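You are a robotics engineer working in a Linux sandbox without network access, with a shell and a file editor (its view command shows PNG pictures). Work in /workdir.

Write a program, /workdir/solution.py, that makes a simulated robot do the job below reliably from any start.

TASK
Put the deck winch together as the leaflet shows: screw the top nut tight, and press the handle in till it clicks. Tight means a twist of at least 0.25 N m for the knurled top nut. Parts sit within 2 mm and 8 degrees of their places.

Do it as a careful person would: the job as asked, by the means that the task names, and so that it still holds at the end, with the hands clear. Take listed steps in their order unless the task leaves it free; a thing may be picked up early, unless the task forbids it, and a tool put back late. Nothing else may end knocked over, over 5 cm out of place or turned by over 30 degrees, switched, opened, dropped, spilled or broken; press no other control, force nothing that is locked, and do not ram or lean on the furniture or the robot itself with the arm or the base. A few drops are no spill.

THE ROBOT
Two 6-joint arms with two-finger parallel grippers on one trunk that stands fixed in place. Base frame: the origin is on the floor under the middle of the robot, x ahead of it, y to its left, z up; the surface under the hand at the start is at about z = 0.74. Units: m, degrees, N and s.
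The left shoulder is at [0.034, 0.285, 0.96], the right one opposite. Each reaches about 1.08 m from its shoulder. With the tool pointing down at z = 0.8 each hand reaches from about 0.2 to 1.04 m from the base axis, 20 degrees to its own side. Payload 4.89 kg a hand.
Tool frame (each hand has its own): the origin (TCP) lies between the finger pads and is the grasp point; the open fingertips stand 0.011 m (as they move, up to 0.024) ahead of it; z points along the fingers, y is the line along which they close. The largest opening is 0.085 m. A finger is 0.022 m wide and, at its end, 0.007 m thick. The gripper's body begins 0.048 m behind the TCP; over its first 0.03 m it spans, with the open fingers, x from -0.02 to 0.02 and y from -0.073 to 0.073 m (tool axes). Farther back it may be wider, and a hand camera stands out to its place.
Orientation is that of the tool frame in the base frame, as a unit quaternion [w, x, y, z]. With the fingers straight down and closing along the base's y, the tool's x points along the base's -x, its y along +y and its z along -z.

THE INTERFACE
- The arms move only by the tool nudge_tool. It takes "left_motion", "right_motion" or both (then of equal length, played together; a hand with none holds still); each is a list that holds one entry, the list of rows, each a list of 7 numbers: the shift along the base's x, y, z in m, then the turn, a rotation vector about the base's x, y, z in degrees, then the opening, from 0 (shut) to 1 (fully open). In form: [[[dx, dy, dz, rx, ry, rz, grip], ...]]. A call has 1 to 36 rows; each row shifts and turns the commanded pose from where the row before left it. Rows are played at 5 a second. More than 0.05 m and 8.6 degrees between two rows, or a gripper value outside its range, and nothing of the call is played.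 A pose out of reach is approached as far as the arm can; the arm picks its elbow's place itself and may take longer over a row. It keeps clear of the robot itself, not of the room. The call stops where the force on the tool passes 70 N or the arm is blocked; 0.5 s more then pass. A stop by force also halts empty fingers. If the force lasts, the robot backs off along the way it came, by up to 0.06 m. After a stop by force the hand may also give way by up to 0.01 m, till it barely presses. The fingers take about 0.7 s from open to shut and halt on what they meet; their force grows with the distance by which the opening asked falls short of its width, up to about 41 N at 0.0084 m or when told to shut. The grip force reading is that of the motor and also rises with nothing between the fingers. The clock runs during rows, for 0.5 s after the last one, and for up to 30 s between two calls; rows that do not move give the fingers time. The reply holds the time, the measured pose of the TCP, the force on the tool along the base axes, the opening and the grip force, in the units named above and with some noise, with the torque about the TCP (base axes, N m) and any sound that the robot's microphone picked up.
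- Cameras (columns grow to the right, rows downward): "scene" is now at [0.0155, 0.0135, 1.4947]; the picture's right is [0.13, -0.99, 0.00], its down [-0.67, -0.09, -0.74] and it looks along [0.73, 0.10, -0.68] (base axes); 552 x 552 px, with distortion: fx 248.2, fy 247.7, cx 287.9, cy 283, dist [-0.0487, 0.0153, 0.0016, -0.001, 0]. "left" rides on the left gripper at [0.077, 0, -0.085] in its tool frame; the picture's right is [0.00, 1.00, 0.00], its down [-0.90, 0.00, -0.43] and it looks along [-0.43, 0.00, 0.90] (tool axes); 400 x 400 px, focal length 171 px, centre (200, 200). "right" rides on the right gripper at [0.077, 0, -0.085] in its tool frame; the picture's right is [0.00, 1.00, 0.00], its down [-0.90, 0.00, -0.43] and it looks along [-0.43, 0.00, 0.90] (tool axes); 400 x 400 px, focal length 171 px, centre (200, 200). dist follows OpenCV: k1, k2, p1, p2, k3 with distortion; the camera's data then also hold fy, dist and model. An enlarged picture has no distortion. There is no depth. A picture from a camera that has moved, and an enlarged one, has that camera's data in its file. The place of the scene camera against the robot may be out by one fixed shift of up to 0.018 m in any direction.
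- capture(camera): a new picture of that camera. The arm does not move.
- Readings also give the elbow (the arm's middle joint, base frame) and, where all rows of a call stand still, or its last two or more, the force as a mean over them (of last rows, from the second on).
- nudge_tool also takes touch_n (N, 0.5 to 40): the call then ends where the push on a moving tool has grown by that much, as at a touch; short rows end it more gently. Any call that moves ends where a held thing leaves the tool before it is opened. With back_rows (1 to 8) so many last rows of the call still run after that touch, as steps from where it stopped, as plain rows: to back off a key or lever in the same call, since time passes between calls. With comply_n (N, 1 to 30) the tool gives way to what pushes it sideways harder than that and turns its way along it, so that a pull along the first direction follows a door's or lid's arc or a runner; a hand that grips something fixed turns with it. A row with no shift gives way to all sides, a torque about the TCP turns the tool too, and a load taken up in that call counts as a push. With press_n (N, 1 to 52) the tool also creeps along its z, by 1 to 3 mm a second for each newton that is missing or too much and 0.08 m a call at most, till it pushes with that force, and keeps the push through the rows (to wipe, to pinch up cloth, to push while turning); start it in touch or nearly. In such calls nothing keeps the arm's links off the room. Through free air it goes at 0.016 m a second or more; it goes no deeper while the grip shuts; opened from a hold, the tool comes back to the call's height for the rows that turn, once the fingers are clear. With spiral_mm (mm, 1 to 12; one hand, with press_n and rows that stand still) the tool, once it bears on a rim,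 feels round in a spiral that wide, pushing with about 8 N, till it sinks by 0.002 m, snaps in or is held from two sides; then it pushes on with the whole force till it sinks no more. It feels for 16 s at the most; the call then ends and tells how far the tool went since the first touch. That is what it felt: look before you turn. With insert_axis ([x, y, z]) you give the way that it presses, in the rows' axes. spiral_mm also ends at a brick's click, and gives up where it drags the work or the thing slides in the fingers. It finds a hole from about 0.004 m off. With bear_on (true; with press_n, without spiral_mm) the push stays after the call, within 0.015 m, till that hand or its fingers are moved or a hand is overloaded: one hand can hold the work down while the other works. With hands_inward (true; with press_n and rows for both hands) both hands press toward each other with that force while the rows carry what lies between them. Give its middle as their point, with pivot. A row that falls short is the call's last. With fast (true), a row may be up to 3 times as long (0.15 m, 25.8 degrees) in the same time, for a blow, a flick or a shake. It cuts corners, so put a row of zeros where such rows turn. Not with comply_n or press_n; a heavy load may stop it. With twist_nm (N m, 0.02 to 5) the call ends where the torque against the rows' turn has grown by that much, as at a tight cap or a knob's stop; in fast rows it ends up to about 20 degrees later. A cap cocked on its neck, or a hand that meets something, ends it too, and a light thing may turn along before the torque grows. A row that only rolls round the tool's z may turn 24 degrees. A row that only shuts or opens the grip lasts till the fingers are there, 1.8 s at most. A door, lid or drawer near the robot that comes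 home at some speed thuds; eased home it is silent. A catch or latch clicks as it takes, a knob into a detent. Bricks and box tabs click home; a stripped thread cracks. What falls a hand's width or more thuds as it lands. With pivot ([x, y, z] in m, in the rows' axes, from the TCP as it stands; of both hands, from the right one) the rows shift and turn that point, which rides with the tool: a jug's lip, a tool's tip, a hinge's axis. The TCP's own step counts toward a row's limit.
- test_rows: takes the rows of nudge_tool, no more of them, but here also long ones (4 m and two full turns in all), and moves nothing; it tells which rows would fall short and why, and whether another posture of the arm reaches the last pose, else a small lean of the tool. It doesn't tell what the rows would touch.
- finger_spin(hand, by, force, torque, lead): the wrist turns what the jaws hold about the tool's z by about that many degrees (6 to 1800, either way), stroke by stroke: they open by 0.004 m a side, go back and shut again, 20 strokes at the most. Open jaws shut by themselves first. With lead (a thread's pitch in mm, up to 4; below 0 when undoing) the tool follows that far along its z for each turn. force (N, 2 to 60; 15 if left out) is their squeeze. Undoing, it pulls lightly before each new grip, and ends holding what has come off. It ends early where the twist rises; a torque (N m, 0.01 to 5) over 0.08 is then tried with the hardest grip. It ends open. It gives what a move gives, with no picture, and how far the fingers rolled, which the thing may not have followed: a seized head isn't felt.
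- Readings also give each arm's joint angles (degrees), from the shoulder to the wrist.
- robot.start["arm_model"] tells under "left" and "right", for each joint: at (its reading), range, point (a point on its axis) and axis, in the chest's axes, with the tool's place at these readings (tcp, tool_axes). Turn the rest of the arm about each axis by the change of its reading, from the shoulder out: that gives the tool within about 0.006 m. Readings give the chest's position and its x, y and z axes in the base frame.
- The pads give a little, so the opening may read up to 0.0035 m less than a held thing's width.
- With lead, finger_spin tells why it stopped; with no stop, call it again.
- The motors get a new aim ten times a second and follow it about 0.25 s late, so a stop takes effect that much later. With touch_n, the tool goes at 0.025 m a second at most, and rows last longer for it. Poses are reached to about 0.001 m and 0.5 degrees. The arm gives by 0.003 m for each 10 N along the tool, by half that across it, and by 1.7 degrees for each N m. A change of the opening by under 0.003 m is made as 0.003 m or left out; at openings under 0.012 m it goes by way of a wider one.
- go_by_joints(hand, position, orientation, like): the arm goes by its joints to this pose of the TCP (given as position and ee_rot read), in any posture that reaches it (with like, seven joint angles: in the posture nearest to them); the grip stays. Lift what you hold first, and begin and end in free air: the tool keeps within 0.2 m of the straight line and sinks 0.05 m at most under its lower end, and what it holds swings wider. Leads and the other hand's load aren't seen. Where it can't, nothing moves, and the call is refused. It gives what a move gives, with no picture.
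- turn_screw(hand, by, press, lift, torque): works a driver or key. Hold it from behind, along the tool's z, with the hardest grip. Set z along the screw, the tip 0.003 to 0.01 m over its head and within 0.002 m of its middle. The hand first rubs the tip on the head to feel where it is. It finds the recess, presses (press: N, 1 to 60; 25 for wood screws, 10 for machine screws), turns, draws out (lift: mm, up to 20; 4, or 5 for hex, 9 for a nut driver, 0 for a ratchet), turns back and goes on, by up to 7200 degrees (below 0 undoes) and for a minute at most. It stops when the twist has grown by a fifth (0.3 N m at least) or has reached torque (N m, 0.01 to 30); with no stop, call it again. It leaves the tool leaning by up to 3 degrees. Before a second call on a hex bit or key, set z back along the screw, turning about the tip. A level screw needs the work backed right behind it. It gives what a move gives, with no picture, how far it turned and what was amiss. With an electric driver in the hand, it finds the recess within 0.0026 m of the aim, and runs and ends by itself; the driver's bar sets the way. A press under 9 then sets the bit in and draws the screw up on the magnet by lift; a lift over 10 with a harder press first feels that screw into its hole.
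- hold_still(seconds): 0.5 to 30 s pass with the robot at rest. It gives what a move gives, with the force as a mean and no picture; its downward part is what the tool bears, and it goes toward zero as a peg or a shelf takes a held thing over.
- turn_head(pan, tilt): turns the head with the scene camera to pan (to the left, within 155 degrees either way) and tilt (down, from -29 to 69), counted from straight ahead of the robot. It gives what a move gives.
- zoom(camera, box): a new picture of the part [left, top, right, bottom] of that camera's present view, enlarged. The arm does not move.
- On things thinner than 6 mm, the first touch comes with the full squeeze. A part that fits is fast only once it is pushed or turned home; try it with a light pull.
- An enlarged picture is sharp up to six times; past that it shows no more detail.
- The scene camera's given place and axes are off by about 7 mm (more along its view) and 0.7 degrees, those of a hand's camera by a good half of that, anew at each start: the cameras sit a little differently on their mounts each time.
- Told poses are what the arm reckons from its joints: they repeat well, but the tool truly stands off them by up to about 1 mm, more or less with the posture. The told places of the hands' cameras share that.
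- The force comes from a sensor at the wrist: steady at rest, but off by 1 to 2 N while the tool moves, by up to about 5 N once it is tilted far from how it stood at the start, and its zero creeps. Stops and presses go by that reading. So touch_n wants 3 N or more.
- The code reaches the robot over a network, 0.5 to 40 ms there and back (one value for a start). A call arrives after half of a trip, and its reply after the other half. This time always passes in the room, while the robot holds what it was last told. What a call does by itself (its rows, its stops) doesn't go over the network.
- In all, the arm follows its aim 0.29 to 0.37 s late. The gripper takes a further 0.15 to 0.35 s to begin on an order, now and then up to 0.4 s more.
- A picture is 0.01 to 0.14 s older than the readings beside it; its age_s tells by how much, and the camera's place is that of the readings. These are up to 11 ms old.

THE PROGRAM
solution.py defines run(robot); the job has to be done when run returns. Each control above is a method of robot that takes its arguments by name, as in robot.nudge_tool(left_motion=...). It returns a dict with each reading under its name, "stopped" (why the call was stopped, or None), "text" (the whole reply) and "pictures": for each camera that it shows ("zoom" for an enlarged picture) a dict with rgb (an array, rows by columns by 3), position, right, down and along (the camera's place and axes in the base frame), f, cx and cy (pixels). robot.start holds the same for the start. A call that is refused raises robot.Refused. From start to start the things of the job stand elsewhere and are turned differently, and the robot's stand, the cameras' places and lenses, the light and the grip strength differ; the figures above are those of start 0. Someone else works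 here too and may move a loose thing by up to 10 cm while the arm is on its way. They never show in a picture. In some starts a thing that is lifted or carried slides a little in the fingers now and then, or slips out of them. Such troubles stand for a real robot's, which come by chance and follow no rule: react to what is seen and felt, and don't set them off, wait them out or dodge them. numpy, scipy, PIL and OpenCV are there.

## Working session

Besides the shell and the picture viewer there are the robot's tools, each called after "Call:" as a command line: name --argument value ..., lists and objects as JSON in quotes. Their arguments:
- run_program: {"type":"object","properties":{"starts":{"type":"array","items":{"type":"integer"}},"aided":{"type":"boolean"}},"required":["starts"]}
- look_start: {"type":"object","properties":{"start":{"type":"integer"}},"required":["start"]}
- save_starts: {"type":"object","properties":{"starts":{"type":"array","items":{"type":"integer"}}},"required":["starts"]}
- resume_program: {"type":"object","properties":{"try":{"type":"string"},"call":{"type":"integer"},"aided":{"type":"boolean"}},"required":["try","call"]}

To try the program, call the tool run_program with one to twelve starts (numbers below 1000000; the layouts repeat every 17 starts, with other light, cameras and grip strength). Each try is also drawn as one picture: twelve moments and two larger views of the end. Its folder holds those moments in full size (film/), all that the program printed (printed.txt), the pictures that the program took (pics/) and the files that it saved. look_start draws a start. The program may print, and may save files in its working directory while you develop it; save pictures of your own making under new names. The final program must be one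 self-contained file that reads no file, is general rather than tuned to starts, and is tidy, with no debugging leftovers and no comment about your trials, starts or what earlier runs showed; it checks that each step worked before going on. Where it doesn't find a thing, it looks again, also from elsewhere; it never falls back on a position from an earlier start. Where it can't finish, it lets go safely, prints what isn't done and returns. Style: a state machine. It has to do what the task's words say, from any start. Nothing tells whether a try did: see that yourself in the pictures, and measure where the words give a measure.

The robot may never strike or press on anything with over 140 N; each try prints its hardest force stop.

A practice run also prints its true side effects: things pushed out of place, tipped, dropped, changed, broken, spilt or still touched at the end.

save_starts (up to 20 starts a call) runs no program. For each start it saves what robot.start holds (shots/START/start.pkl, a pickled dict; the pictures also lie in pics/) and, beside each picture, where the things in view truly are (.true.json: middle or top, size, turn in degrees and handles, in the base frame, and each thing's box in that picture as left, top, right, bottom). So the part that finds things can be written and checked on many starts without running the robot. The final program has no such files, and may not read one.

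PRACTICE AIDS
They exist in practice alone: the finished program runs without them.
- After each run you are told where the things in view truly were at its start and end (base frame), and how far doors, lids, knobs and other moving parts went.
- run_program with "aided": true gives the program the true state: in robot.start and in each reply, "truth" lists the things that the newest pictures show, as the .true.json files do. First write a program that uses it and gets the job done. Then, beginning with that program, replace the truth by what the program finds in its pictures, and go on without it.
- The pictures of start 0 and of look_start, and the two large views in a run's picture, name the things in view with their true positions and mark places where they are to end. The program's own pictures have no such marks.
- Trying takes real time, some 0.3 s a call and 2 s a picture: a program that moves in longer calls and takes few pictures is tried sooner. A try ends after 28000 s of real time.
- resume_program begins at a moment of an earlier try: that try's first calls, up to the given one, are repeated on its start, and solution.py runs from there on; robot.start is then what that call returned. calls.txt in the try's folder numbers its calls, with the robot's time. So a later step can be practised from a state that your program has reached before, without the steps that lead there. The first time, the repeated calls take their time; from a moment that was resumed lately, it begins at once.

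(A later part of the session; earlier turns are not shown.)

View /workdir/v/seats1.png

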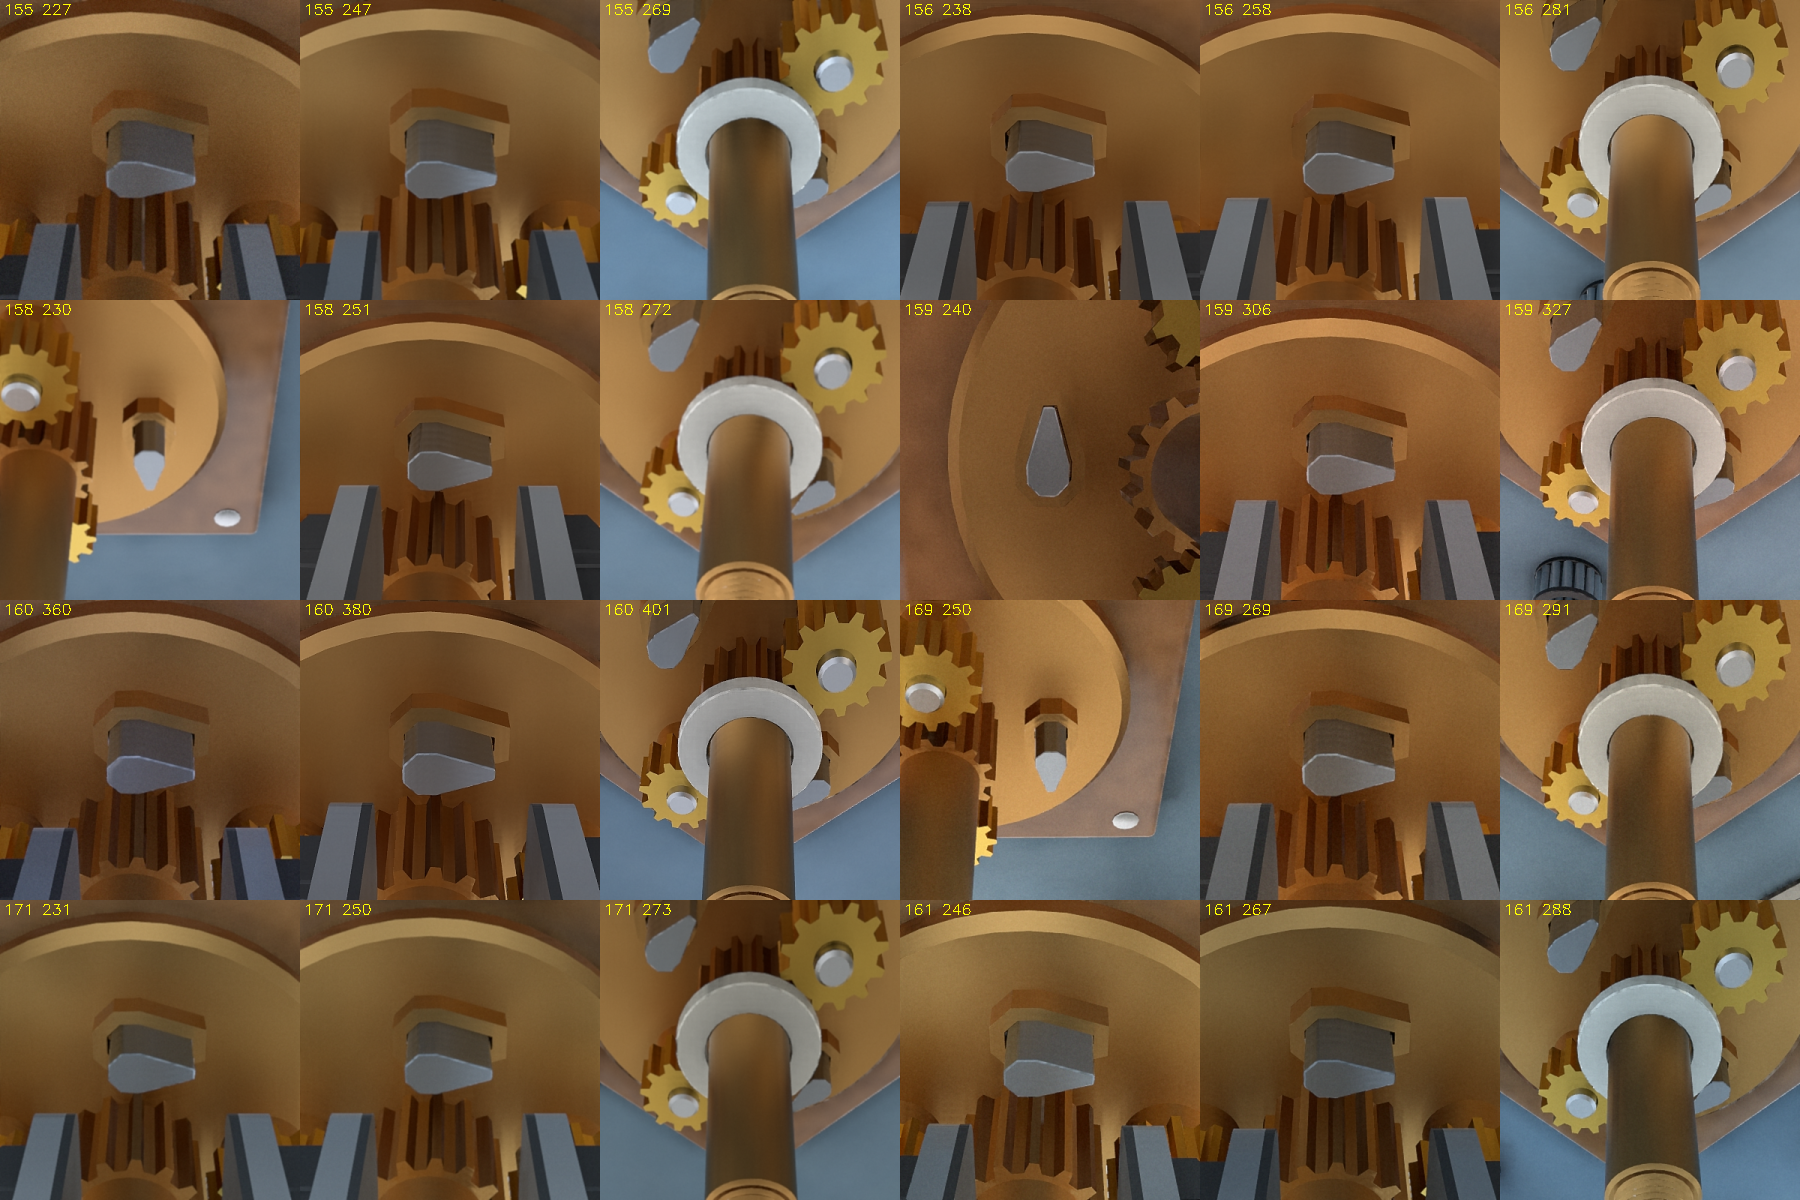

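View /workdir/v/seats2.png

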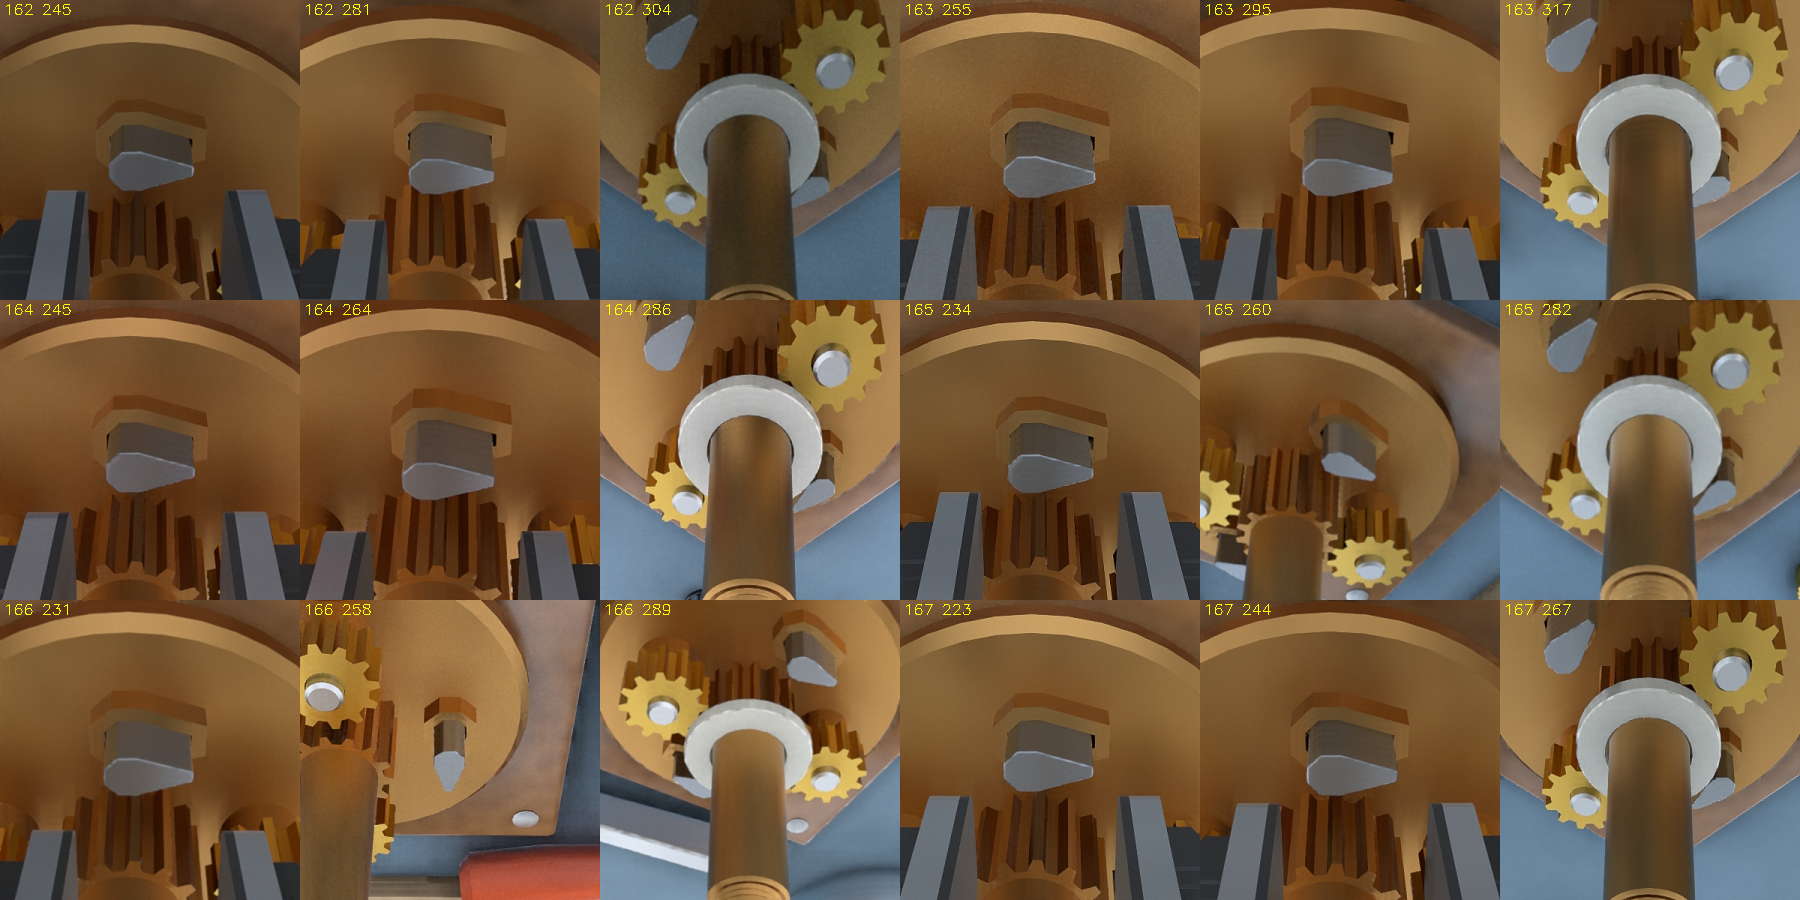

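```bash
cd /workdir && cmp solution.py runs/043_start167/solution.py && cmp solution.py runs/042_start155/solution.py && echo "same as the tried file"; python -m py_compile solution.py && echo compiles; grep -nE "^(import|from) " solution.py; grep -nE "open\(|truth|imwrite|imread|pickle|np\.(load|save)|LIMIT *=|TODO|debug" solution.py; grep -n "print(" solution.py; grep -n "NUT_TORQUE *=" solution.py; sed -n '/def press_handle/,/^    def [a-z_]*(self.*):$/p' solution.py | head -50
```

```text
same as the tried file
compiles
8:import contextlib
9:import heapq
10:import itertools
11:from dataclasses import dataclass
12:from functools import cache, cached_property, lru_cache
14:import cv2
15:import numpy as np
16:from scipy.optimize import least_squares
17:from scipy.spatial import KDTree
18:from scipy.spatial.transform import Rotation
1854:            print('Not done:', ', '.join(step.shape.name for step in self.steps))
1856:            print('The winch is together, its nut is tight and its handle has clicked in.')
1864:        print(f'Setback: {reason}.')
2119:        print(f'The {self.shape.name} is in place.')
2174:                print(f'The {arm.name} arm stays where it is: {trouble}.')
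1809:NUT_TORQUE = 0.42
    def press_handle(self):
        """Presses on the hub with shut fingers till the handle clicks in."""
        arm, tool = plan_press(self.bench, self.part)
        self.transfer = Transfer(arm)
        arm.set_opening(0)
        self.bench.go(arm, shift(HOVER * Z) @ tool)
        arm.glide(shift(-0.01 * Z) @ tool, 0.002, touch_n=4)
        for force in 20, 35, 45, 52, 52:
            arm.play([STILL] * 8, press_n=force)
            self.fastened = any(sound in arm.reply['text'] for sound in ('snap', 'click'))
            if self.fastened:
                break
        arm.rise(HOVER + 0.01)
        return self.locate if self.fastened else self.setback('the handle did not click in', self.locate)

    def next_step(self):
```

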